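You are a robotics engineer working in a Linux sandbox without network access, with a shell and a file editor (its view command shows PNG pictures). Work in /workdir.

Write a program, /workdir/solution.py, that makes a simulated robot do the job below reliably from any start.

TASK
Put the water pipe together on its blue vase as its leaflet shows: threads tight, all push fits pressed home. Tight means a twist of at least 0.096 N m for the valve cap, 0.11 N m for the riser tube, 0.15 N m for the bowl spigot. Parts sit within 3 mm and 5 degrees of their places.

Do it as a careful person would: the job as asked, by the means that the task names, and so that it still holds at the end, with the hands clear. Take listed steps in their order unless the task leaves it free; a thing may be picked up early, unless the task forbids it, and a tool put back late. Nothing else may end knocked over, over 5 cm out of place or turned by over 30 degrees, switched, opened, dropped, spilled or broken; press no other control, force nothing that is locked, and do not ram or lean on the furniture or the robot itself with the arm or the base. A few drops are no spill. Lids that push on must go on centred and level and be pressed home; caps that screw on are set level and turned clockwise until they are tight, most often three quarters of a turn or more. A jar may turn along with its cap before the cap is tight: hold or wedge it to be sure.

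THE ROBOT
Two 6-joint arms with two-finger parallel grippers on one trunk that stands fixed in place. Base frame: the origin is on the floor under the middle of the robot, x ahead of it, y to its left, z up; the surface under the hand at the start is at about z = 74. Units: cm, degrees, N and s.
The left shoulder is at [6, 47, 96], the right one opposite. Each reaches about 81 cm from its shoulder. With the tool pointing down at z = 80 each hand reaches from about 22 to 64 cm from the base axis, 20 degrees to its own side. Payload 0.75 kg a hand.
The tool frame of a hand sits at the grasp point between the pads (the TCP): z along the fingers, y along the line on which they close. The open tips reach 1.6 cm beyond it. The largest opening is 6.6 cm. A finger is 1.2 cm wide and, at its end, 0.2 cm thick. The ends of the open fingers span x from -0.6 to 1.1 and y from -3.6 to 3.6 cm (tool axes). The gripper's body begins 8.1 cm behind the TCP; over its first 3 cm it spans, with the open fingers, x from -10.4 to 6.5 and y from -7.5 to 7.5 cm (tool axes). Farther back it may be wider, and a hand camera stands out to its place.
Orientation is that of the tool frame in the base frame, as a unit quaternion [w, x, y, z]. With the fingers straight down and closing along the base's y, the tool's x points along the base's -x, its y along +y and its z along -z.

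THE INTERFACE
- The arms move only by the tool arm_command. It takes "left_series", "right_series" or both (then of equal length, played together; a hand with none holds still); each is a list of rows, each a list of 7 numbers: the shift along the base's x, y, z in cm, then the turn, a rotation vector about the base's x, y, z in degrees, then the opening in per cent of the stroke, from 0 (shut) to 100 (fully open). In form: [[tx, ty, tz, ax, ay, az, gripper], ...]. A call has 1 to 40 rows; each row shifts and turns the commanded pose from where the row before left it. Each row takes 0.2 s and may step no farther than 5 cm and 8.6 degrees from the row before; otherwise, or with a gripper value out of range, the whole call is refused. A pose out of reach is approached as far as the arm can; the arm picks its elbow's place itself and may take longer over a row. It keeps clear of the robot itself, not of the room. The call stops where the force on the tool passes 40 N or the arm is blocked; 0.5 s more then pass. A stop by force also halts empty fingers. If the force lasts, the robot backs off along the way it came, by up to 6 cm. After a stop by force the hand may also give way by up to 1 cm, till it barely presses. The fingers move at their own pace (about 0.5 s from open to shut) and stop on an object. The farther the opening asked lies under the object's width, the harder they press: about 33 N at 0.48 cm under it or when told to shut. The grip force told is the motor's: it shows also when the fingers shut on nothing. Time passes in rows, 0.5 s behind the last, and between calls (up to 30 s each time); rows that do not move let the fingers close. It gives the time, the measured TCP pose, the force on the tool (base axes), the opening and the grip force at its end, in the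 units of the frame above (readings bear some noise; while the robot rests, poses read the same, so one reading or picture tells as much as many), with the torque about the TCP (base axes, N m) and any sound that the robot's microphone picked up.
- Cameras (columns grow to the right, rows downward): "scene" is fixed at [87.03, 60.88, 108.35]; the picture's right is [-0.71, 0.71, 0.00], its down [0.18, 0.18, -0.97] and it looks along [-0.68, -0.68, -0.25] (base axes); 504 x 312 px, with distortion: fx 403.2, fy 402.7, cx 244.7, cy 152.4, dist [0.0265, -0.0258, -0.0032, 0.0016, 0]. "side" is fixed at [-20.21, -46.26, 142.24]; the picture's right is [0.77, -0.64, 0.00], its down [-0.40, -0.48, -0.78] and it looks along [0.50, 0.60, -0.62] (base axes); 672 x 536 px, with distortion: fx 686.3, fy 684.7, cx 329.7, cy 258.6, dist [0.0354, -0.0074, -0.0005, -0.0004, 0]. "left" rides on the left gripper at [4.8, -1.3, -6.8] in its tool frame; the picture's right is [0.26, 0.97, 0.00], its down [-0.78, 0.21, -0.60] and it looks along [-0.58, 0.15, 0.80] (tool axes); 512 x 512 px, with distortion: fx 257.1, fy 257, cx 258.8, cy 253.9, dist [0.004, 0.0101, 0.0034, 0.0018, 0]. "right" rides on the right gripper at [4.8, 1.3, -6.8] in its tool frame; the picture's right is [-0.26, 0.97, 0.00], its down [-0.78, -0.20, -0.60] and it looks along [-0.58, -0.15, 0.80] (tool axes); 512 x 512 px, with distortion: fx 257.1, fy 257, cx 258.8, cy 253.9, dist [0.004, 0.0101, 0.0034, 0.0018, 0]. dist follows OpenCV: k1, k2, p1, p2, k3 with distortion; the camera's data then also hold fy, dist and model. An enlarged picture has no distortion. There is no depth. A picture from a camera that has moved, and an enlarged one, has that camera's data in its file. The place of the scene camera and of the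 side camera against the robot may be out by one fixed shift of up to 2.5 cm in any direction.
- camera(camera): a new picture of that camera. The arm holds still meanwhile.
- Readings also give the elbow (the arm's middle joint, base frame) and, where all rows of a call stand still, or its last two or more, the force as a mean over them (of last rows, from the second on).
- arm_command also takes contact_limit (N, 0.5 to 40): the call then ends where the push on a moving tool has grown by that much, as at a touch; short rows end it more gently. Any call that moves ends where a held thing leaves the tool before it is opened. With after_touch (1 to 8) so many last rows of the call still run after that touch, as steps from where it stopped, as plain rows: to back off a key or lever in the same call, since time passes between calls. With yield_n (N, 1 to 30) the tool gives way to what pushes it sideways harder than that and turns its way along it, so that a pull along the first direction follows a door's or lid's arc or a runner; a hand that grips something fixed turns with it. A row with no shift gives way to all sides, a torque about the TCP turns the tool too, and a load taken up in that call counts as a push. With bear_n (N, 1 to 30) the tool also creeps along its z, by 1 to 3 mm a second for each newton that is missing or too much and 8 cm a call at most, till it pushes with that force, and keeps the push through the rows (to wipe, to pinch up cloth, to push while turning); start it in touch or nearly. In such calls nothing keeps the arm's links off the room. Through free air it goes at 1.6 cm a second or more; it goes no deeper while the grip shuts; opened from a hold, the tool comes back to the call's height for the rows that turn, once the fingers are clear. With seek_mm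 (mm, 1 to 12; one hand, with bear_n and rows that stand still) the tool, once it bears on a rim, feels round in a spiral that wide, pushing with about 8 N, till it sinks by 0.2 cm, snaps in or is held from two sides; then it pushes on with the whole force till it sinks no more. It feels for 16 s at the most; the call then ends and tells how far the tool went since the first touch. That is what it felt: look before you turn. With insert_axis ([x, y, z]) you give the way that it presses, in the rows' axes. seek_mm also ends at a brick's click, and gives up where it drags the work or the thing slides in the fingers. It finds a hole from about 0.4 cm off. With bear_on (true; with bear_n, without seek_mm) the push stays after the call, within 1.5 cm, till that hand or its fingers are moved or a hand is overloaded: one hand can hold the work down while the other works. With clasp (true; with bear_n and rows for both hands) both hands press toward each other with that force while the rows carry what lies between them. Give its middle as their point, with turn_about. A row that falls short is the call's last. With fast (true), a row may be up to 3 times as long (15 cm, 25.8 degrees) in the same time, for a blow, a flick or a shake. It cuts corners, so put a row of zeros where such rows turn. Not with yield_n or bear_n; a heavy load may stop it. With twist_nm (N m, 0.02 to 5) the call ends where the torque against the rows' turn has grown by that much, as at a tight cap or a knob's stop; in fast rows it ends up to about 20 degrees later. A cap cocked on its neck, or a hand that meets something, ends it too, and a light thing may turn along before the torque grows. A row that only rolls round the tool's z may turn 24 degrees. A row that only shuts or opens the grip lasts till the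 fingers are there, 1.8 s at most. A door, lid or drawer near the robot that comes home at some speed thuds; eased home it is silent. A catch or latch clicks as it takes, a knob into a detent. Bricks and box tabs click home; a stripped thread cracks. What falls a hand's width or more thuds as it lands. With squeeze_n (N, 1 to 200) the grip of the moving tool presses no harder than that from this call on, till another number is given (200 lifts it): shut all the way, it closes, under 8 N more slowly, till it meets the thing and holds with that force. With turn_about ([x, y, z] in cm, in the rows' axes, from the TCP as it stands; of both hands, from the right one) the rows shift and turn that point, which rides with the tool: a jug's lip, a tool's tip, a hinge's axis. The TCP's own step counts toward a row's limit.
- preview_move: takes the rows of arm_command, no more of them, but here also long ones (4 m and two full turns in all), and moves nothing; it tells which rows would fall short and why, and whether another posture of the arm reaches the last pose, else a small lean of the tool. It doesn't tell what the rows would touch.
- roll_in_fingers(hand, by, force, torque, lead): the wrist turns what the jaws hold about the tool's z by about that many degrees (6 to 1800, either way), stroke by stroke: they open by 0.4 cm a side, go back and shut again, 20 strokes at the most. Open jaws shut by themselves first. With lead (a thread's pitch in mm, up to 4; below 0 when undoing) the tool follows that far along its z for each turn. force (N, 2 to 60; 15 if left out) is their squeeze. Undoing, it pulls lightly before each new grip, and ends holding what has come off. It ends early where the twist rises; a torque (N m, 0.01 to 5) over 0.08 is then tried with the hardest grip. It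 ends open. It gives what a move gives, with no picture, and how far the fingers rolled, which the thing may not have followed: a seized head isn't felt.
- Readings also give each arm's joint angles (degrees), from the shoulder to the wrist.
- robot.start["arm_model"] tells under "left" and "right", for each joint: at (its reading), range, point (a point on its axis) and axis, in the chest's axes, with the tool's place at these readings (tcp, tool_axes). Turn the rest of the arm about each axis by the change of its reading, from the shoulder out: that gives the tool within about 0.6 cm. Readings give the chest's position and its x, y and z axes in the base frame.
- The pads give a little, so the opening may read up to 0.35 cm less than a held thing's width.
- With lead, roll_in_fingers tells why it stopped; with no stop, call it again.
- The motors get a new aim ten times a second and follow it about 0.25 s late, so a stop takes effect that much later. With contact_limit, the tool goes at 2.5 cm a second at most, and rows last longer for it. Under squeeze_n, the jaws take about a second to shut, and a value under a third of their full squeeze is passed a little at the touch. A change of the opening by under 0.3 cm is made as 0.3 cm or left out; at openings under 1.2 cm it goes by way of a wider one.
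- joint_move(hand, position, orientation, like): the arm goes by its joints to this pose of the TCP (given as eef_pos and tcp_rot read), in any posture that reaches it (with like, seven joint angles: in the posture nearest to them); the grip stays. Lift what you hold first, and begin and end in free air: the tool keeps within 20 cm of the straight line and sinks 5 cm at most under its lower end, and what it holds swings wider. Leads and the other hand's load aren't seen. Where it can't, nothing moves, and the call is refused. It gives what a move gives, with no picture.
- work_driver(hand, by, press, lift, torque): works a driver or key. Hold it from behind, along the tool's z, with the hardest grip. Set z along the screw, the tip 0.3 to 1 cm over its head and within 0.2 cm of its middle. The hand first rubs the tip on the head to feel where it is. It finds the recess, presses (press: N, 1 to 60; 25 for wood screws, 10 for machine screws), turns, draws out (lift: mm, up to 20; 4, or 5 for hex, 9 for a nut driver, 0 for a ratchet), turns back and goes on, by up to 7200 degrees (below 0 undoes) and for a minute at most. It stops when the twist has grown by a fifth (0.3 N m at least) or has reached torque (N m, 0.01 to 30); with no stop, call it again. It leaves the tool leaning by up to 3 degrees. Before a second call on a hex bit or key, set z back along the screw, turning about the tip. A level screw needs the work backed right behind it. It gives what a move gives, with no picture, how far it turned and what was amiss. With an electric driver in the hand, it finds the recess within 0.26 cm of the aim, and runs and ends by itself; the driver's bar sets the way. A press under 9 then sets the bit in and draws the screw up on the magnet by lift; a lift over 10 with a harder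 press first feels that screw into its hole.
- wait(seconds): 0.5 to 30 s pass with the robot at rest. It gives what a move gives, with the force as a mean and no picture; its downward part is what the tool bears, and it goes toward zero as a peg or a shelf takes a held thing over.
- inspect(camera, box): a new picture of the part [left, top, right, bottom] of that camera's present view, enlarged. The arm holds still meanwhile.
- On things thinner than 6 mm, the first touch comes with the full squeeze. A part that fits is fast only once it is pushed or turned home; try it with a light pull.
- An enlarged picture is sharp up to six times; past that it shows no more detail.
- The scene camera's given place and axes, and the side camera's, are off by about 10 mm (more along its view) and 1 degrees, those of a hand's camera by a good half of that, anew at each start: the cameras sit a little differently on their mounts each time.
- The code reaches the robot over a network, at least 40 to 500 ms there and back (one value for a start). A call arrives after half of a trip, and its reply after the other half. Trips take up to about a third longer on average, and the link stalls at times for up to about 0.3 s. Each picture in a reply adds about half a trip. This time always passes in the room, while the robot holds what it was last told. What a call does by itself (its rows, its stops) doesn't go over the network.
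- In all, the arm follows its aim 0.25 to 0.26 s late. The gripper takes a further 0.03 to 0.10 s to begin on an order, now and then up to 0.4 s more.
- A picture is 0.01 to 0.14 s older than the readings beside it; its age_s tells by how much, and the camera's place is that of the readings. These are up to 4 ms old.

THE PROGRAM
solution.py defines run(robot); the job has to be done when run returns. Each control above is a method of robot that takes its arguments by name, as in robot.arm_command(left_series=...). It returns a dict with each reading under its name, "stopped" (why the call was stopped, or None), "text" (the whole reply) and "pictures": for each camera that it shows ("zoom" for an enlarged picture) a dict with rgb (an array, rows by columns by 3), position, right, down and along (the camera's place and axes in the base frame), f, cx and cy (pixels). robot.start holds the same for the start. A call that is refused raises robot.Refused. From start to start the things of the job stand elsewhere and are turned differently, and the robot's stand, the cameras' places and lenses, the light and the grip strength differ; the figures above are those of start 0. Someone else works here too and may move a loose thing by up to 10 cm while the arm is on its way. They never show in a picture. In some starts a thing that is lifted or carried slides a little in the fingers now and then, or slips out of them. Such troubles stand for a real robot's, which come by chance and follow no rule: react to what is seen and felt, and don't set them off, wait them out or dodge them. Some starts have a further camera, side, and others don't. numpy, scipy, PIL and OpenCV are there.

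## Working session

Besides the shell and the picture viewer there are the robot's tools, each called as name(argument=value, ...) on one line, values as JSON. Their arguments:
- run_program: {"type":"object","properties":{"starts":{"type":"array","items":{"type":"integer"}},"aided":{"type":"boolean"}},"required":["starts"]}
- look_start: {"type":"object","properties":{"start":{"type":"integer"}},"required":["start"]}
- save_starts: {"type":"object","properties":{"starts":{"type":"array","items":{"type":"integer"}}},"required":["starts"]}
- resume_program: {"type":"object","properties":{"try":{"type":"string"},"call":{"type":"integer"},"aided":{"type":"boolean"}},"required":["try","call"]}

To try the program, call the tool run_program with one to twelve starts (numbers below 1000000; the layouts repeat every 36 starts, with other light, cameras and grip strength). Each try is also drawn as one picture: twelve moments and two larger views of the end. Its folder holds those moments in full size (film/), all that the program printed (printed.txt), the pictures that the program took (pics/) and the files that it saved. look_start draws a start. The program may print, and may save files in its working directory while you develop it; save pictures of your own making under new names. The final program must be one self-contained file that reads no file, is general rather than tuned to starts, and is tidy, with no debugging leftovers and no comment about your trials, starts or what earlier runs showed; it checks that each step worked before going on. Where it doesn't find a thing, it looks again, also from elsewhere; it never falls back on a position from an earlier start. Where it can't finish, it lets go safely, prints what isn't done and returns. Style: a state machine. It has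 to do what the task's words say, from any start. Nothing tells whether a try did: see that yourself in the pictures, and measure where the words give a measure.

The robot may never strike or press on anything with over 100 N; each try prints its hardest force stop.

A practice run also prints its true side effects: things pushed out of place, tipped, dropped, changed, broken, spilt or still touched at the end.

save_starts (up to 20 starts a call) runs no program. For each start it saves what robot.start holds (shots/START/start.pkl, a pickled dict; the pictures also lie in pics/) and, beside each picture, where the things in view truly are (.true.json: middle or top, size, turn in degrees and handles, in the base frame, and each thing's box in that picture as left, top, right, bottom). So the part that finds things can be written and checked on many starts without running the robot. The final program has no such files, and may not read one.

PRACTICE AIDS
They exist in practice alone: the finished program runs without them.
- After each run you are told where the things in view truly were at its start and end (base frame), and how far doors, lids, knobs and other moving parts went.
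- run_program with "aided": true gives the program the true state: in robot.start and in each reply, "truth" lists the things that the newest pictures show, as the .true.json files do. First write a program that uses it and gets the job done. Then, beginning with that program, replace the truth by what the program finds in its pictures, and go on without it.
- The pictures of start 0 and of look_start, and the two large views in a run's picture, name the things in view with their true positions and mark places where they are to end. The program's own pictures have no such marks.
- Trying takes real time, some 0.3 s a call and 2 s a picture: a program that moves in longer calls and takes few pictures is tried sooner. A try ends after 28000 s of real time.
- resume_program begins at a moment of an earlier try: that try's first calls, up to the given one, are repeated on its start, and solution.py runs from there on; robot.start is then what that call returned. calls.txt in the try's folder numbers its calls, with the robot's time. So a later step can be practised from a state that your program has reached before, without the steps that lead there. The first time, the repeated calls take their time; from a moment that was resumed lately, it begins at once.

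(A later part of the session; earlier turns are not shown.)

```bash
cd /workdir/dev; cat src/d_vision.py src/e_belief.py
```

```text
# ---------------------------------------------------------------- fitting solids to pictures

class View:
    """A picture without distortion. Its pose is the camera's, with x right, y down and z ahead."""

    BINS = 12

    def __init__(self, rgb, f, cx, cy, pose):
        self.rgb, self.f, self.centre, self.pose = rgb, f, np.array([cx, cy], float), pose
        self.size = np.array(rgb.shape[1::-1])
        self.smaller, self.source = {1: self}, (self, 1)

    @classmethod
    def of(cls, picture):
        rgb, f, cx, cy = np.asarray(picture["rgb"], np.uint8), picture["f"], picture["cx"], picture["cy"]
        if picture.get("dist") is not None:
            lens = np.array([[f, 0, cx], [0, picture.get("fy", f), cy], [0, 0, 1]])
            plain = np.array([[f, 0, cx], [0, f, cy], [0, 0, 1]])
            maps = cv2.initUndistortRectifyMap(lens, np.array(picture["dist"], float), None, plain,
                                               rgb.shape[1::-1], cv2.CV_32FC1)
            rgb = cv2.remap(rgb, *maps, cv2.INTER_CUBIC, borderMode=cv2.BORDER_REPLICATE)
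        axes = np.array([picture["right"], picture["down"], picture["along"]], float).T
        return cls(rgb, f, cx, cy, Pose(Rotation.from_matrix(axes).as_matrix(), picture["position"]))

    def shrunk(self, factor):
        factor = int(np.clip(round(factor), 1, 8))
        if factor not in self.smaller:
            self.smaller[factor] = View(pooled(self.rgb, factor), self.f / factor,
                                        *((self.centre + 0.5) / factor - 0.5), self.pose)
            self.smaller[factor].source = self, factor
        return self.smaller[factor]

    def project(self, points):
        return self.f * points[..., :2] / np.maximum(points[..., 2:], 0.1) + self.centre

    def ray(self, uv):
        xy = (np.asarray(uv, float) - self.centre) / self.f
        return unit(np.concatenate([xy, np.ones_like(xy[..., :1])], -1))

    def holds(self, uv, margin=2):
        return ((uv >= margin) & (uv <= self.size - 1 - margin)).all(-1)

    def tone(self):
        """The colours on a scale on which equal contrasts count alike in light and shade."""
        return cv2.GaussianBlur(100 * np.log(self.rgb.astype(np.float32) + 40), (0, 0), 0.7)

    def colour(self):
        """Hue (degrees), saturation and brightness, balanced so that the grey table is neutral and of brightness 1."""
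        rgb = cv2.GaussianBlur(self.rgb.astype(np.float32) + 2, (0, 0), 1.0)
        some = rgb[::4, ::4].reshape(-1, 3)
        grey = some[(some.min(1) > 0.8 * some.max(1)) & (some[:, 1] > 0.45 * np.percentile(some[:, 1], 85))]
        table = np.median(grey, 0) if len(grey) > 0.03 * len(some) else np.full(3, 120, np.float32)
        hsv = cv2.cvtColor(rgb / table, cv2.COLOR_RGB2HSV)
        hsv[..., 0] = (hsv[..., 0] + 60) % 360 - 60
        return hsv

    def grain(self):
        """The picture's noise, as the slope that it causes where the picture is smoothest."""
        slope = (self.tone[:, 2:] - self.tone[:, :-2]) / 2
        rough = cv2.blur(((slope - cv2.blur(slope, (7, 7))) ** 2).mean(2), (15, 15))
        return max(math.sqrt(np.percentile(rough[::5, ::5], 25)), 0.1)

    def crisp(self):
        """The pixels on crisp edges, which soft shadows and highlights lack: rows, columns, clearness, direction."""
        gx, gy = (cv2.Sobel(self.tone, cv2.CV_32F, 1 - k, k, scale=0.125) for k in (0, 1))
        sx, sy = (g - cv2.GaussianBlur(g, (0, 0), 2.5) for g in (gx, gy))
        mean = np.full((1, 3), 1 / 3, np.float32)
        xx, xy, yy, own = (cv2.transform(x, mean) for x in (gx * gx, gx * gy, gy * gy, gx * sx + gy * sy))
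        slope = np.sqrt(xx + yy) + 1e-6
        own = np.minimum(1.5 * own / slope, slope)
        v, u = np.nonzero((own > 1.8 * self.grain)[1:-1, 1:-1])
        v, u = v + 1, u + 1
        direction = np.arctan2(*(cv2.blur(x, (3, 3))[v, u] for x in (2 * xy, xx - yy))) / 2
        du, dv = np.round(np.cos(direction)).astype(int), np.round(np.sin(direction)).astype(int)
        ridge = (slope[v, u] >= slope[v + dv, u + du]) & (slope[v, u] >= slope[v - dv, u - du])
        v, u = v[ridge], u[ridge]
        return v, u, 1 / (1 + (2.6 * self.grain / own[v, u]) ** 4 + (0.7 / own[v, u]) ** 2), direction[ridge]

    def response(self):
        """For each edge direction, how clearly each pixel lies on or beside such an edge (0 to 1)."""
        source, factor = self.source
        v, u, clear, direction = source.crisp
        maps = []
        for k in range(self.BINS):
            full = np.zeros(source.size[::-1], np.float32)
            full[v, u] = clear * np.maximum(np.cos(2 * direction - 2 * math.pi * k / self.BINS), 0) ** 4
            maps.append(np.tanh(3.5 * factor * cv2.GaussianBlur(pooled(full, factor), (0, 0), 1.0)))
        return np.stack(maps)


def pooled(image, factor):
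    h, w = image.shape[0] // factor, image.shape[1] // factor
    return cv2.resize(image[:h * factor, :w * factor], (w, h), interpolation=cv2.INTER_AREA)


def sample(image, uv):
    uv = uv.astype(np.float32)
    return cv2.remap(image, uv[..., 0], uv[..., 1], cv2.INTER_LINEAR, borderMode=cv2.BORDER_REPLICATE)


class Outline:
    """The edges of a shape as a view would show them. Poses are in the camera's frame."""

    def __init__(self, view, shape, pose, blockers=(), spacing=3.0):
        step = spacing * max((pose @ shape.middle)[2], 3.0) / view.f
        place, tangent, _, outline = shape.edges(pose.inv.p, max(step, shape.radius / 70))
        points, tangent = pose @ place, tangent @ pose.R.T
        seen = view.holds(view.project(points)) & (points[:, 2] > 0.5)
        seen[seen] = ~hidden(points[seen], blockers)
        self.share = seen.mean() if len(seen) else 0.0
        self.points, tangent, self.outer = points[seen], tangent[seen], outline[seen]
        self.uv = view.project(self.points)
        self.normal = unit(view.project(self.points + 0.01 * tangent) - self.uv)[:, ::-1] * [1, -1]
        self.weight = np.where(self.outer, 1.0, 0.7)
        self.length = len(self.uv) * max(step, shape.radius / 70)
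        self.breadth = min(2.5, 0.25 * spacing / step)


def hidden(points, blockers):
    """Which points in the camera's frame lie behind one of these placed shapes."""
    behind = np.zeros(len(points), bool)
    for shape, pose in blockers:
        if not behind.all():
            behind[~behind] = shape.hides(pose.inv @ points[~behind], pose.inv.p)
    return behind


def in_line(shape, pose, other, where):
    a, b = pose @ shape.middle, where @ other.middle
    if norm(b) <= other.radius or norm(a) <= shape.radius:
        return True
    cone = math.degrees(math.asin(shape.radius / norm(a)) + math.asin(other.radius / norm(b)))
    return angle(a, b) < cone and norm(b) - other.radius < norm(a) + shape.radius


def slide(view, outline, reach):
    """The score of an outline at every shift of up to reach pixels."""
    total = np.zeros((2 * reach + 1, 2 * reach + 1), np.float32)
    bins = np.round(np.arctan2(outline.normal[:, 1], outline.normal[:, 0]) / math.pi * View.BINS).astype(int) % View.BINS
    response, (w, h) = view.response, view.size
    corners = np.round(outline.uv).astype(int) - reach
    for (u, v), k, weight in zip(corners.tolist(), bins.tolist(), outline.weight.tolist()):
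        u0, v0, u1, v1 = max(u, 0), max(v, 0), min(u + 2 * reach + 1, w), min(v + 2 * reach + 1, h)
        total[v0 - v:v1 - v, u0 - u:u1 - u] += weight * response[k, v0:v1, u0:u1]
    return total / (outline.weight.sum() + 3.0) * min(1.0, 0.5 + outline.share)


def search(view, shape, pose, reach, blockers=(), keep=1):
    """The best places for a shape within reach cm across the line of sight, as (score, pose)."""
    middle = pose @ shape.middle
    small = view.shrunk(view.f / max(norm(middle), 2.5 * shape.radius) * min(shape.radius, 2.5) / 22)
    outline = Outline(small, shape, pose, blockers, 2.0)
    pixels = int(np.clip(reach * small.f / middle[2], 2, 150))
    score = slide(small, outline, pixels)
    v, u = np.nonzero(score >= cv2.dilate(score, np.ones((7, 7), np.uint8)))
    value = score[v, u] - 0.04 * ((u - pixels) ** 2 + (v - pixels) ** 2) / pixels ** 2
    found = []
    for i in np.argsort(-value)[:keep]:
        ray = small.ray(small.project(middle) + [u[i] - pixels, v[i] - pixels])
        found.append((float(value[i]), pose.turned(swing(middle, ray), np.zeros(3))))
    return found


def edges_near(view, outline, reach, most=5):
    """For each outline point, the offsets (pixels) of the clearest edges along its normal, and their clearness."""
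    steps = np.arange(-reach - 4, reach + 5)
    across = outline.uv[:, None] + outline.normal[:, None] * steps[:, None]
    along = outline.normal[:, None, ::-1] * [1, -1]
    lines = [sample(view.tone, across + k * along) for k in outline.breadth * np.array([-1, -0.5, 0, 0.5, 1])]
    mean = sum(lines) / 5
    rise = (mean[:, 2:] - mean[:, :-2]) / 2
    slope = np.sqrt((rise ** 2).mean(2))
    low, mid, high = slope[:, 2:-4], slope[:, 3:-3] + 1e-6, slope[:, 4:-2]
    own = np.clip(mid - (rise[:, 3:-3] * (rise[:, :-6] + rise[:, 6:])).mean(2) / (2 * mid), 1e-3, mid + 1e-3)
    askew = (((lines[4] - lines[0])[:, 4:-4] / (2 * outline.breadth)) ** 2).mean(2)
    clear = ((mid >= low) & (mid > high)) / (1 + (2.0 * view.grain / own) ** 4 + 0.35 / own + 8 * askew / mid ** 2)
    offset = steps[4:-4] + np.clip(0.5 * (high - low) / np.maximum(2 * mid - low - high, 1e-6), -0.5, 0.5)
    best = np.argsort(-clear * np.exp(-0.3 * (offset / reach) ** 2), 1)[:, :most]
    return np.take_along_axis(offset, best, 1), np.take_along_axis(clear, best, 1)


class Fit:
    """A shape drawn onto the edges of a view, starting from a guess whose covariance is doubt (cm, degrees)."""

    def __init__(self, view, shape, guess, blockers, doubt, begin=None):
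        self.view, self.shape, self.pose, self.blockers = view, shape, begin or guess, blockers
        self.score, self.share, self.root, self.rest = 0.0, 0.0, np.zeros((6, 6)), np.zeros(6)
        prior = np.linalg.inv(doubt)
        size = view.f / max((guess @ shape.middle)[2], 3.0) * min(shape.radius, 2.5)
        self.fine = max(1.0, size / 110)
        for width in (size / 18, size / 40, size / 80, 0):
            if not self.improve(max(width, self.fine), guess, prior):
                self.score = 0.0
                break

    def improve(self, width, guess, prior):
        outline = self.outline = Outline(self.view, self.shape, self.pose, self.blockers, max(3.0, 1.5 * width))
        if len(outline.uv) < 8:
            return False
        offset, clear = edges_near(self.view, outline, int(2.5 * width) + 1)
        X, n = outline.points, outline.normal
        pull = np.c_[n, -(n * X[:, :2]).sum(1) / X[:, 2]] * self.view.f / X[:, 2:]
        J = np.c_[pull, np.radians(cross(X - self.pose @ self.shape.middle, pull))]
        strayed = difference(self.pose, guess, self.shape.middle)
        change = np.zeros(6)
        for scale in np.linspace(width, max(0.6 * width, self.fine), 6):
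            votes = clear * np.exp(-0.5 * (((J @ change)[:, None] - offset) / scale) ** 2) + 1e-9
            aim = (votes ** 2 * offset).sum(1) / (votes ** 2).sum(1)
            weight = outline.weight * votes.max(1) * min(1.0, 40.0 / len(X)) / (0.7 * scale) ** 2
            H, g = J.T @ (J * weight[:, None]), J.T @ (weight * aim)
            change = np.linalg.solve(H + prior, g - prior @ strayed)
        self.pose = nudged(self.pose, change, self.shape.middle)
        self.agreement = votes.max(1)
        self.score = float((self.agreement * outline.weight).sum() / (outline.weight.sum() + 2.0))
        self.share = outline.share
        self.root = np.linalg.cholesky(H + 1e-6 * np.eye(6)).T
        self.rest = np.linalg.solve(self.root.T, g - H @ change)
        return True

    def weakest(self):
        """The least agreement among the halves of the outline, and among its lengthwise and crosswise edges."""
        uv = self.outline.uv - self.outline.uv.mean(0)
        axes = np.linalg.svd(uv, full_matrices=False)[2]
        halves = [*(axes @ uv.T > 0), abs(self.outline.normal @ axes[0]) > 0.7]
        return min(self.agreement[part].sum() / (part.sum() + 0.1) for half in halves for part in (half, ~half))

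    def misfit(self, pose):
        """Six numbers, in standard deviations, that tell how badly another pose suits the same edges."""
        if self.shape.round:
            pose = spun_like(pose, self.pose)
        return self.root @ difference(pose, self.pose, self.shape.middle) - self.rest


def find(view, shape, guess, blockers, doubt):
    """The best fit of a shape anywhere that the doubt about the guess allows."""
    blockers = [blocker for blocker in blockers if in_line(shape, guess, *blocker)]
    middle = guess @ shape.middle
    sight, swung = unit(middle), doubt[:3, 3:] @ np.linalg.inv(doubt[3:, 3:])
    loose = np.sqrt(np.diag(doubt[:3, :3] - 0.97 * swung @ doubt[3:, :3]).max())
    unlike = math.hypot(math.sqrt(sight @ doubt[:3, :3] @ sight) / norm(middle), math.radians(np.diag(doubt)[3:].max() ** 0.5))
    count = int((unlike * max(shape.radius, 2.5) / 0.09) ** 2)
    random, fits = np.random.default_rng(0), []
    for scale in (1.5, 0.4, 0.15, 0.05) if count > 40 else (1.5,):
        changes = random.multivariate_normal(np.zeros(6), scale * doubt, min(count, 24 if scale > 1 else 12))
        along = changes[:, 3:] @ swung.T
        changes[:, :3] = along + np.outer((changes[:, :3] - along) @ sight, sight)
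        around = guess if scale > 0.3 else fits[0].pose
        starts = sorted((found for change in [np.zeros(6), *changes] for found in search(
            view, shape, nudged(around, change, shape.middle), 3 * loose * min(scale, 1) ** 0.5, blockers, 2)), key=first)
        fits += [Fit(view, shape, guess, blockers, doubt, pose) for score, pose in starts[-3:] if score >= starts[-1][0] - 0.1]
        fits.sort(key=lambda fit: -fit.score)
        if fits[0].score > 0.62:
            break
    return fits[0]


# ---------------------------------------------------------------- where things are believed to be

def variances(shift, turn):
    return np.diag(np.r_[np.broadcast_to(shift, 3), np.broadcast_to(turn, 3)] ** 2.0)


def twice(R):
    return np.kron(np.eye(2), R)


class Belief:
    """The joint uncertainty of the arms' errors and of every thing's pose: an extended Kalman filter."""

    def __init__(self):
        self.doubt, self.members = np.zeros((0, 0)), []

    def enrol(self, member, doubt):
        index = slice(len(self.doubt), len(self.doubt) + len(doubt))
        self.doubt = np.pad(self.doubt, (0, len(doubt)))
        self.members.append(member)
        self.loosen(index, doubt)
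        return index

    def loosen(self, index, doubt, keep=1.0):
        self.doubt[index] *= keep
        self.doubt[:, index] *= keep
        self.doubt[index, index] += doubt

    def surprise(self, slopes, miss, noise):
        return float(miss @ np.linalg.solve(slopes @ self.doubt @ slopes.T + noise, miss))

    def learn(self, slopes, miss, noise):
        link = slopes @ self.doubt
        gain = np.linalg.solve(link @ slopes.T + noise, link).T
        self.doubt -= gain @ link
        self.doubt = (self.doubt + self.doubt.T) / 2
        change = gain @ miss
        for member in self.members:
            member.correct(change[member.index])


class Frame:
    """An uncertain pose that rides on a parent frame, or on the room."""

    def __init__(self, belief, parent, local, doubt, pivot=np.zeros(3)):
        self.belief, self.parent, self.local, self.pivot = belief, parent, local, pivot
        self.index = belief.enrol(self, doubt)

    @property
    def pose(self):
        return self.parent.pose @ self.local if self.parent else self.local

    def correct(self, change):
        self.local = nudged(self.local, change, self.pivot)

    def slopes(self, point):
        """How a point on this frame shifts, and how the frame turns, with each unknown."""
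        slopes = self.parent.slopes(point) if self.parent else np.zeros((6, len(self.belief.doubt)))
        axes = self.parent.pose.R if self.parent else np.eye(3)
        own = twice(axes)
        own[:3, 3:] = np.radians(cross(axes.T, point - self.pose @ self.pivot)).T
        slopes[:, self.index] += own
        return slopes

    def put(self, pose, doubt, parent=None):
        self.parent, self.local = parent, parent.pose.inv @ pose if parent else pose
        self.loosen(doubt, keep=0.0)

    def loosen(self, doubt, keep=1.0):
        self.belief.loosen(self.index, doubt, keep)


class Thing(Frame):
    def __init__(self, belief, name):
        self.name, self.shape = name, SHAPES[name]
        self.trust, self.sightings = 0.0, []
        super().__init__(belief, None, Pose(), variances(5, 20), self.shape.middle)

    @property
    def known(self):
        return bool(self.trust > 0)

    @property
    def middle(self):
        return self.pose @ self.pivot

    @property
    def base(self):
        return self.parent.base if isinstance(self.parent, Thing) else self

    def jostle(self, share=1.0):
        """Allows for a shift of the thing: on the table or in its seat, or sliding and pivoting between fingers."""
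        doubt = variances(0.4, 5.0)
        if isinstance(self.parent, Tool):
            lever = np.eye(6)
            lever[:3, 3:] = np.radians(cross(np.eye(3), self.local @ self.pivot - PINCH)).T
            doubt = lever @ variances([0.25, 0.08, 0.25], [7, 8, 4]) @ lever.T
        self.loosen(share ** 2 * doubt)

    def rides_on(self, frame):
        return self is frame or self.parent is frame or isinstance(self.parent, Thing) and self.parent.rides_on(frame)


class Tool:
    """The frame of an arm's fingers as it truly lies, from the motors' angles and the errors learnt so far.

    The errors are the base's place and, for each joint, a zero offset, a sag per N m and a play that
    changes with posture.
    """

    OFFSET = np.array([1.2, 1.2, 1.2, 2.5, 2.5, 2.5])
    SAG = np.array([0.0, 0.12, 0.25, 0.6, 0.6, 0.0])
    PLAY = np.array([0.05, 0.05, 0.06, 0.12, 0.12, 0.15])

    def __init__(self, belief, model, motors, mount):
        self.belief, self.model, self.mount = belief, model, mount
        self.base = Frame(belief, None, Pose(), variances([1.0, 1.0, 0.4], [0.5, 0.5, 0.05]), model.shoulder)
        self.errors = np.zeros((3, 6))
        self.index = belief.enrol(self, np.diag(np.r_[self.OFFSET, self.SAG, self.PLAY] ** 2))
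        self.camera = Frame(belief, self, mount, variances(0.45, 0.4))
        self.motors = motors
        self.follow(motors)

    def follow(self, motors):
        keep = math.exp(-norm((motors - self.motors) * [1, 1, 1, 0.5, 0.5, 0.2]) / 25)
        self.motors, self.load = motors, self.model.weights(motors)
        self.shake(keep)

    def relax(self, share):
        self.belief.loosen(self.index, share * np.diag(np.r_[self.OFFSET, self.SAG, np.zeros(6)] ** 2))

    def shake(self, keep):
        self.errors[2] *= keep
        self.belief.loosen(slice(self.index.stop - 6, self.index.stop), np.diag(self.PLAY ** 2 * (1 - keep ** 2)), keep)
        self.correct(np.zeros(18))

    def correct(self, change):
        self.errors += change.reshape(3, 6)
        self.q = self.motors + self.errors[0] + self.errors[1] * self.load + self.errors[2]
        self.pose = self.base.local @ self.model.forward(self.q)

    def motors_for(self, q):
        return q - self.errors[0] - self.errors[1] * self.model.weights(q - self.errors[0]) - self.errors[2]

    def jacobian(self, q, point):
        return twice(self.base.local.R) @ self.model.jacobian(q, self.base.local.inv @ point)

    def slopes(self, point):
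        slopes, joints = self.base.slopes(point), self.jacobian(self.q, point)
        slopes[:, self.index] = np.hstack([joints, joints * self.load, joints])
        return slopes

    def solve(self, R, p, near=None):
        return self.model.inverse(self.base.local.R.T @ R, self.base.local.inv @ p, near)

    def at(self, q):
        return self.base.local @ self.model.forward(q)
```

```bash
cd /workdir/dev; cat src/f_arm.py src/g_sight.py
```

```text
# ---------------------------------------------------------------- moving an arm

class Trouble(Exception):
    """A step did not work out; the message tells what was seen or felt."""


class Arm:
    """Drives one arm to true postures, allowing for the give (degrees per N m) and the drag in its joints."""

    STROKE = 6.6
    GIVE = np.array([0.3, 0.155, 0.17, 0.7, 0.35, 1.0])
    DRAG = np.array([0.27, 0.1, 0.08, 0.1, 0.1, 0.28])
    DRAG_UNDER_LOAD = np.array([0.0, 0.08, 0.08, 0.0, 0.0, 0.0])

    def __init__(self, robot, belief, hand):
        self.robot, self.hand, self.other, self.sounds = robot, hand, None, ""
        self.model = Kinematics(robot.start, hand)
        motors = self.read(robot.start)
        self.lens = View.of(robot.start["pictures"][hand])
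        self.tool = Tool(belief, self.model, motors, self.model.forward(motors).inv @ self.lens.pose)
        self.sense, self.opening, self.held, self.claims = np.zeros(6), self.STROKE, None, []
        self.aim = self.lead(motors)

    def read(self, reply):
        self.width, self.force = reply[self.hand + "_width"], np.array(reply[self.hand + "_force"])
        self.torque = np.array(reply[self.hand + "_wrist_torque"])
        axes = Rotation.from_quat(np.roll(reply[self.hand + "_tcp_rot"], -1)).as_matrix()
        motors = np.array(reply[self.hand + "_joint angles"])[Kinematics.MOVING]
        return self.model.refined(motors, 0.03, Pose(axes, reply[self.hand + "_eef_pos"]), (0.02, 0.06))

    def heed(self, reply):
        for arm in (self, self.other):
            arm.tool.follow(arm.read(reply))
        self.sounds += str(reply.get("heard") or "")
        return reply

    def picture(self, box=None):
        if box is None:
            view = View.of(self.robot.camera(camera=self.hand)["pictures"][self.hand])
        else:
            view = View.of(self.robot.inspect(camera=self.hand, box=box)["pictures"]["zoom"])
        self.tool.follow(self.model.refined(self.tool.motors, 0.2, view.pose @ self.tool.mount.inv, (0.01, 0.03)))
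        return view

    def box_round(self, point, radius):
        """The square of the camera's picture that shows a ball in the room."""
        uv = self.lens.project(self.tool.camera.pose.inv @ point + radius * np.vstack([np.eye(3), -np.eye(3)]))
        half = int(np.clip(0.55 * np.ptp(uv, axis=0).max(), 43, self.lens.size.min() // 2))
        u, v = np.clip(uv.mean(0), half, self.lens.size - half).astype(int).tolist()
        return [u - half, v - half, u + half, v + half]

    def lag(self, motors, push=np.zeros(3)):
        """The aim that holds the motors at these angles while the tool pushes (N), and the drag to either side."""
        push = push + EZ * (WEIGHTS.get(self.held.name, 0.3) if self.held else 0.0)
        load = self.model.weights(motors) - 0.01 * np.degrees(push @ self.model.jacobian(motors)[:3])
        return motors - self.GIVE * load, self.DRAG + self.DRAG_UNDER_LOAD * abs(load)

    def lead(self, motors, push=np.zeros(3)):
        middle, drag = self.lag(motors, push)
        return middle + self.sense * drag

    def resync(self):
        self.aim = self.lead(self.tool.motors)

    def play(self, aims, pace, **options):
        """Takes the aim through these motor angles, at up to pace cm a row."""
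        rows, before = [], self.model.forward(self.aim)
        for aim in aims:
            rates = [self.model.jacobian(q) @ (aim - self.aim) for q in np.linspace(self.aim, aim, 5)]
            count = int(max(max(norm(rate[:3]) / pace, norm(rate[3:]) / 7.8) for rate in rates)) + 1
            for pose in map(self.model.forward, np.linspace(self.aim, aim, count + 1)[1:]):
                rows.append([*difference(pose, before, np.zeros(3)).tolist(), 100 * self.opening / self.STROKE])
                before = pose
            self.aim = aim
        for start in range(0, len(rows), 40):
            reply = self.heed(self.robot.arm_command(**{self.hand + "_series": rows[start:start + 40]}, **options))
            if reply["stopped"]:
                self.resync()
                return reply["stopped"]
        return None

    def move(self, postures, pace=4.0, free=True):
        """Goes through true postures: in free air, or else with the tool perhaps held up by what it touches."""
        aims, motors = [], self.tool.motors
        middle, drag = self.lag(motors)
        self.sense = np.clip((self.aim - middle) / drag, -1, 1)
        for goal in map(self.tool.motors_for, postures):
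            sense, most = self.sense, np.minimum(0.8 + 0.3 * abs(goal - motors), 1)
            self.sense = np.clip(sense + (goal - motors) / 0.1, np.minimum(-most, sense), np.maximum(most, sense))
            if abs(sense - self.sense)[:3].max() > 1:
                aims.append(self.lead(motors))
            aims.append(self.lead(goal))
            motors = goal
        stopped = self.play(aims + aims[-1:], pace)
        if free:
            self.resync()
            if stopped:
                raise Trouble(f"the {self.hand} arm was stopped: {stopped}")
        return stopped

    def glide(self, pose, pace=1.0, free=True):
        """Takes the tool to a pose along a straight line."""
        here = self.tool.pose
        shares = np.linspace(0, 1, int(norm(pose.p - here.p) / 2.5) + 2)[1:]
        solved = [self.tool.solve(step.R, step.p, self.tool.q) for step in (here.toward(pose, s) for s in shares)]
        if min(room for _, room in solved) < -4:
            raise Trouble(f"a place is beyond the reach of the {self.hand} arm")
        return self.move([q for q, _ in solved], pace, free)

    def reach(self, pose, within, point=PINCH, pace=1.0):
        """Glides to a pose and corrects, until a point of the tool is within so many cm of its place."""
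        miss = pose @ point - self.tool.pose @ point
        for attempt in range(6):
            if norm(miss * [1, 1, 0.6]) < within * (1 + attempt / 8):
                break
            askew = norm(rotvec(pose.R @ self.tool.pose.R.T)) > 1.0
            self.glide(pose if askew or norm(miss) > 1.0 else self.tool.pose.shifted(miss), pace)
            before, miss = miss, pose @ point - self.tool.pose @ point
            if attempt and norm(miss) > 0.5 and norm(miss - before) < 0.1:
                raise Trouble(f"the {self.hand} hand met something on its way")

    def lean(self, pose, force):
        """Pushes straight down with about this force (N) on what holds the tool up at a pose."""
        here, below = (self.tool.motors_for(self.tool.solve(pose.R, pose.p - depth * EZ, self.tool.q)[0]) for depth in (0, 1))
        self.sense = np.clip(3 * (below - here), -1, 1) * min(force / 5, 1)
        return self.play([self.lead(here, -force * EZ)] * 3, 0.5)

    def set_fingers(self, opening, **options):
        self.opening = float(np.clip(opening, 0.0, self.STROKE))
        return self.play([self.aim], 1.0, **options)


# ---------------------------------------------------------------- learning from pictures

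WORK_SPACE = np.array([[17.0, -54.0], [82.0, 54.0]])
LONG = ("hub", "riser", "hose spigot")
SURE = 0.28
SYMMETRY = {"hub": 180, "rack": 360, "block": 90}


def resting(name, pose):
    """The pose nearest to this one in which a thing rests on the table."""
    middle = pose @ SHAPES[name].middle
    rest = min(rests(name), key=lambda rest: abs(angle(rest.axis, EZ) - angle(pose.axis, EZ)))
    axis = rot(EZ * (heading(pose.axis) - heading(rest.axis))) @ rest.axis
    return pose.turned(swing(pose.axis, axis), middle).shifted(EZ * (rest @ SHAPES[name].middle - middle))


class Shot:
    """A picture from a hand's camera, to be used before that arm moves on."""

    def __init__(self, world, arm, box=None):
        self.world, self.arm, self.camera = world, arm, arm.tool.camera
        self.view = arm.picture(box)

    def blockers(self, *unless):
        inward = self.camera.pose.inv
        return [(shape, inward @ pose) for shape, pose in self.world.solids() if shape not in unless]

    def slopes(self, frame, shape):
        point = frame.pose @ shape.middle
        return twice(self.camera.pose.R.T) @ (frame.slopes(point) - self.camera.slopes(point))

    def match(self, frame, shape, slack=variances([0.06, 0.06, 0.15], 1.0)):
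        slopes = self.slopes(frame, shape)
        doubt = 2 * slopes @ self.world.belief.doubt @ slopes.T + slack
        return find(self.view, shape, self.camera.pose.inv @ frame.pose, self.blockers(shape), doubt)

    def tint(self, fit, name):
        """The share of a fitted thing that has the right colour."""
        points = fit.pose @ fit.shape.facing(fit.pose.inv.p)
        points = points[self.view.holds(self.view.project(points)) & ~hidden(points, fit.blockers)]
        if len(points) < 3:
            return 0.0
        return painted(sample(self.view.colour, self.view.project(points)[None]), PAINT[name]).mean()

    def below(self, uv, height):
        """The point at this height that a pixel shows."""
        camera = self.camera.pose
        ray = self.view.ray(uv) @ camera.R.T
        return camera.p + ray * (height - camera.p[2]) / np.minimum(ray[..., 2:], -0.05)

    def beside(self, solids):
        """The pixels that look at the work space and show none of these placed shapes."""
        w, h = self.view.size
        spots = self.below(np.stack(np.meshgrid(np.arange(2, w, 4), np.arange(2, h, 4)), -1), TABLE + 2)
        mask = ((spots[..., :2] > WORK_SPACE[0]) & (spots[..., :2] < WORK_SPACE[1])).all(-1)
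        mask = cv2.resize(mask.astype(np.uint8), (w, h))
        for shape, pose in solids:
            for solid in shape.solids:
                points = pose @ solid.corners
                if (points[:, 2] > 0.8).sum() > 2:
                    points[:, 2] = np.maximum(points[:, 2], 0.8)
                    corners = cv2.convexHull(self.view.project(points).astype(np.int32))
                    cv2.fillConvexPoly(mask, corners, 0)
                    cv2.polylines(mask, [corners], True, 0, 9)
        return mask > 0

    def patches(self, paint, radius, mask):
        """The pixels at the middles of patches of about this colour and size."""
        colour = self.view.colour
        here = painted(colour, paint) & mask
        if paint == "steel":
            shine = np.log(colour[..., 2] + 0.3)
            streaked = cv2.dilate(abs(shine - cv2.GaussianBlur(shine, (0, 0), 3)), np.ones((5, 5), np.uint8)) > 0.07
            here = streaked & (cv2.erode(here.astype(np.uint8), np.ones((7, 7), np.uint8)) > 0)
        if paint == "white":
            here &= colour[..., 2] > 1.2
        here = pooled(here.astype(np.float32), 4)
        size = 0.2 * radius * self.view.f / (self.camera.pose.p[2] - TABLE)
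        strength = cv2.GaussianBlur(here, (0, 0), 0.6 * size) - cv2.GaussianBlur(here, (0, 0), 1.8 * size)
        found = []
        while strength.max() > 0.07 and len(found) < 5:
            v, u = np.unravel_index(strength.argmax(), strength.shape)
            found.append(np.array([4 * u + 2, 4 * v + 2]))
            cv2.circle(strength, (int(u), int(v)), int(1.3 * size) + 2, 0, -1)
        return found

    def guesses(self, name, uv, reach, fallen):
        """How well each way of resting near this pixel suits the picture, as (score, name, pose in the room)."""
        shape, camera, found = SHAPES[name], self.camera.pose, []
        blockers = self.blockers(shape)
        for rest in rests(name)[:None if fallen else 2 if name in LONG else 1]:
            spot = self.below(uv, (rest @ shape.middle)[2]) * [1, 1, 0]
            upright = abs(rest.axis[2]) > 0.99
            for yaw in range(0, SYMMETRY.get(name, 1) if upright else 360, 15 if shape.radius > 3.5 else 30):
                pose = camera.inv @ Pose(rot(EZ * yaw), spot) @ rest
                if yaw == 0:
                    near = [blocker for blocker in blockers if in_line(shape, pose, *blocker)]
                score, pose = search(self.view, shape, pose, reach, near)[0]
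                found.append((score, name, camera @ pose))
        return sorted(found, key=first, reverse=True)

    def sheet(self):
        """The pose of the leaflet, as a sheet brighter than all round it, and how many cm of its border agree."""
        shine = cv2.dilate(self.view.tone.min(2), np.ones((3, 3), np.uint8))
        paper = cv2.dilate(painted(self.view.colour, "paper").astype(np.uint8), np.ones((5, 5), np.uint8))
        rays = self.view.ray(np.stack(np.meshgrid(*map(np.arange, self.view.size // 8)), -1).reshape(-1, 2) * 8 + 4)
        free = ~hidden(20 * rays, self.blockers()[:4]).reshape(self.view.size[::-1] // 8)
        foot, top = SHAPES["leaflet"].corners[[0, 4]] * [1, 0, 1]
        up, long = unit(top - foot), norm(top - foot)
        border = [(foot + y * EY + s * long * up, up * (2 * s - 1)) for y in range(-18, 19, 4) for s in (0, 1)]
        border += [(foot + 21 * s * EY + h * up, s * EY) for h in range(3, 30, 4) for s in (1, -1)]
        points = np.array([[point - 0.6 * out, point + 0.9 * out] for point, out in border])
        spots = np.stack(np.meshgrid(np.arange(58, 88, 0.8), np.arange(-32, 18, 1.0), [TABLE]), -1).reshape(-1, 3)
        found = []
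        for yaw in range(-14, 15, 2):
            uv = self.view.project(self.camera.pose.inv @ (points @ rot(EZ * yaw).T + spots[:, None, None]))
            u, v = np.moveaxis(np.clip(uv, 0, self.view.size - 1).astype(int), -1, 0)
            agree = np.clip((shine[v, u] @ [1, -1]) / 10, 0, 1) * paper[v, u][..., 0] - 0.5
            length = 8 * (agree * (self.view.holds(uv) & free[v // 8, u // 8]).all(-1)).sum(1)
            found.append((length.max(), Pose(rot(EZ * yaw), spots[length.argmax()])))
        return max(found, key=first)

    def absorb(self, frame, fit, limit=35.0):
        """Corrects the belief by a fit, unless the two are too much at odds."""
        middle = fit.pose @ fit.shape.middle
        flaw = variances(0.015, 200 if fit.shape is SHAPES["ball"] else min(1.0, 2.0 / fit.shape.radius))
        flaw[:3, :3] += np.outer(middle, middle) * (0.012 / min(fit.shape.radius, 4.0)) ** 2
        for coarseness in (30.0, 1.0):
            slopes = fit.root @ self.slopes(frame, fit.shape)
            miss = -fit.misfit(self.camera.pose.inv @ frame.pose)
            noise = coarseness * (1 + (0.52 / fit.score) ** 7) * (np.eye(6) + fit.root @ flaw @ fit.root.T)
            if coarseness > 1:
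                fit.surprise = self.world.belief.surprise(slopes, miss, noise / 15)
                if fit.surprise > limit:
                    return False
            self.world.belief.learn(slopes, miss, noise)
        return True


class Chart:
    """What the pictures have shown of the table top, in squares of 1 cm."""

    def __init__(self):
        x, y = np.meshgrid(*(np.arange(low, high + 1) for low, high in WORK_SPACE.T), indexing="ij")
        self.spots = np.stack([x, y, np.full(x.shape, TABLE)], -1)
        self.seen, self.bare, self.searched = np.zeros((3, *x.shape))

    def add(self, shot):
        points = shot.camera.pose.inv @ self.spots
        uv = shot.view.project(points)
        seen = shot.view.holds(uv) & (sample(shot.beside(shot.blockers()).astype(np.float32), uv) > 0.5)
        seen = seen * np.clip((60 - norm(points, axis=-1)) / 20, 0, 1)
        self.seen += seen
        self.searched += seen
        self.bare += seen * (sample(shot.view.colour, uv)[..., 1] < 0.22)

    def wipe(self, spot, radius):
        stale = (norm((self.spots - spot)[..., :2], axis=-1) < radius) & (self.bare < 0.1 * self.seen)
        self.seen[stale] = 0

    def away(self, squares):
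        """For each square, the distance to the nearest of these."""
        return ndimage.distance_transform_edt(~squares) if squares.any() else np.full(squares.shape, 99.0)

    def clutter(self):
        """Squares on which something other than the table or a known thing was seen."""
        return ndimage.binary_opening((self.seen > 0.3) & (self.bare < 0.1 * self.seen), np.ones((2, 2)))

    def read(self, values, points):
        return ndimage.map_coordinates(values, np.moveaxis(points[..., :2] - WORK_SPACE[0], -1, 0), order=1, mode="nearest")


class World:
    def __init__(self, robot):
        self.belief, self.chart = Belief(), Chart()
        self.arms = [Arm(robot, self.belief, hand) for hand in HANDS]
        self.arms[0].other, self.arms[1].other = self.arms[::-1]
        self.things = {name: Thing(self.belief, name) for name in SHAPES}

    def known(self):
        return [thing for thing in self.things.values() if thing.known]

    def solids(self):
        hands = [(shape, arm.tool.pose) for arm in self.arms for shape in fingers(round(arm.width, 2))]
        return hands + [(thing.shape, thing.pose) for thing in self.known()]

    def pin(self, thing, pose, shift, turn, limit=20.0):
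        """Learns that a thing has a pose, along those of the room's axes for which the deviation is small."""
        slopes, noise = thing.slopes(thing.middle), variances(shift, turn)
        miss = difference(pose, thing.pose, thing.pivot)
        if self.belief.surprise(slopes, miss, noise) < limit:
            self.belief.learn(slopes, miss, noise)

    def settle(self, thing, slack=1.0):
        """Learns that a thing rests on the table, if it seems to."""
        pose = resting(thing.name, thing.pose)
        upright = abs(pose.axis[2]) > 0.99
        rack = self.things["rack"]
        if thing.name != "ball" and (upright or rack.known and norm(rack.middle - thing.middle) > 13):
            self.pin(thing, pose, slack * np.array([9, 9, 0.03 if upright else 0.08]),
                     slack * np.array([0.2, 0.2, 90]) if upright else 90, limit=14.0)

    def relax(self):
        """Lets newer pictures count for more than older ones."""
        for arm in self.arms:
            arm.tool.relax(0.004)
        for thing in self.known():
            if not thing.parent:
                thing.loosen(variances(0.05, 0.4))

    def doubt_between(self, frame, other, point):
        slopes = frame.slopes(point) - other.slopes(point)
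        return slopes @ self.belief.doubt @ slopes.T

    def check(self, shot, thing, mover=None):
        """Looks for a thing where it should be: the fit if it is there, None if it is out of sight, else False.

        The mover is the frame that takes the blame if the thing shows clearly better a little way off.
        """
        fit = shot.match(thing, thing.shape)
        if fit.share < (0.15 if fit.score > 0.65 else 0.3) and fit.outline.length < 10:
            return None
        if mover and fit.score < 0.62:
            moved = shot.match(thing, thing.shape, variances(0.5, 6.0))
            if moved.score > max(fit.score + 0.12, 0.5) and moved.share > max(0.8 * fit.share, 0.3):
                fit = moved
                mover.jostle()
        if fit.score < 0.36 or shot.tint(fit, thing.name) < 0.25 or not shot.absorb(thing, fit):
            return False if fit.share > 0.6 else None
        sight = unit(shot.camera.pose.p - thing.middle)
        if all(angle(sight, other) > 15 for other in thing.sightings):
            thing.sightings.append(sight)
            thing.trust += fit.score - 0.3
        return fit

    def review(self, shot):
        """Checks the known things in a picture, and forgets those that are missed more often than seen."""
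        for thing in sorted(self.known(), key=lambda thing: -thing.shape.radius):
            if thing.name in PAINT and shot.view.holds(shot.view.project(shot.camera.pose.inv @ thing.middle)):
                if self.check(shot, thing) is False and not thing.parent:
                    thing.trust = min(thing.trust - 0.25, SURE)

    def scan(self, shot, paints, fallen):
        """Looks in a picture for the missing things of these colours."""
        for paint in paints:
            for name in PAINTS[paint][3]:
                if self.things[name].trust > SURE or name == "block" and not self.things["rack"].known:
                    continue
                mask = shot.beside(shot.blockers(*[SHAPES["rack"], SHAPES["block"]] * (paint in ("red", "steel") or fallen)))
                radius = min(SHAPES[name].radius, 5.0)
                leads = [shot.guesses(name, uv, 1.0 + 0.6 * radius, fallen)[0] for uv in shot.patches(paint, radius, mask)]
                for score, _, pose in sorted(leads, key=first, reverse=True)[:2]:
                    if score > (0.27 if name in LONG else 0.33) and self.things[name].trust <= SURE:
                        self.identify(shot.arm, name, pose, fallen)

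    def identify(self, arm, name, pose, fallen):
        """Takes a close picture of what may be a missing thing, and weighs it against the others of its colour."""
        spot = pose @ SHAPES[name].middle
        shot = Shot(self, arm, arm.box_round(spot, SHAPES[name].radius + 1.2))
        camera = shot.camera.pose
        uv, fits = shot.view.project(camera.inv @ spot), []
        doubt = twice(camera.R.T) @ variances([0.5, 0.5, 0.9], 5.0) @ twice(camera.R)
        for rival in PAINTS[PAINT[name]][3]:
            shape = SHAPES[rival]
            if self.things[rival].trust > SURE and norm(self.things[rival].middle - spot) > shape.radius:
                continue
            guesses = shot.guesses(rival, uv, 1.0 + abs(shape.radius - SHAPES[name].radius), fallen or shape.radius < 2.5)
            for score, _, guess in guesses[:2]:
                for spin in (0, 180) if rival == "hub" else (0,):
                    if score > max(0.26, guesses[0][0] - 0.08):
                        fit = find(shot.view, shape, camera.inv @ guess @ Pose(rot(EZ * spin)), shot.blockers(shape), doubt)
                        if fit.share > 0.6 and fit.weakest() > 0.15 and shot.tint(fit, rival) > 0.3:
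                            fits.append(((fit.score - 0.25) * fit.outline.length ** 0.4, rival, fit))
        if fits:
            _, name, fit = max(fits, key=first)
            if fit.score > 0.44 and fit.score - 0.3 > self.things[name].trust:
                self.admit(shot, self.things[name], fit)

    def admit(self, shot, thing, fit):
        pose = shot.camera.pose @ fit.pose
        if thing.name == "ball" or thing.name == "bead" and pose.axis[2] < 0:
            pose = pose.turned(swing(pose.axis, EZ if thing.name == "ball" else -pose.axis), pose @ thing.pivot)
        thing.put(pose, variances(4.0, 12.0))
        thing.trust, thing.sightings = fit.score - 0.3, [unit(shot.camera.pose.p - thing.middle)]
        shot.absorb(thing, fit)
        if thing.trust > SURE:
            self.settle(thing, 8.0)
        else:
            thing.loosen(variances(0.4, 4.0))
        self.chart.wipe(thing.middle, thing.shape.radius + 0.6 * thing.shape.height)

    def seek_leaflet(self, arm):
        length, pose = Shot(self, arm).sheet()
        leaflet = self.things["leaflet"]
        if (length - 25) / 70 > leaflet.trust:
            leaflet.put(pose, variances(1.0, 2.0))
            leaflet.trust = (length - 25) / 70
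```

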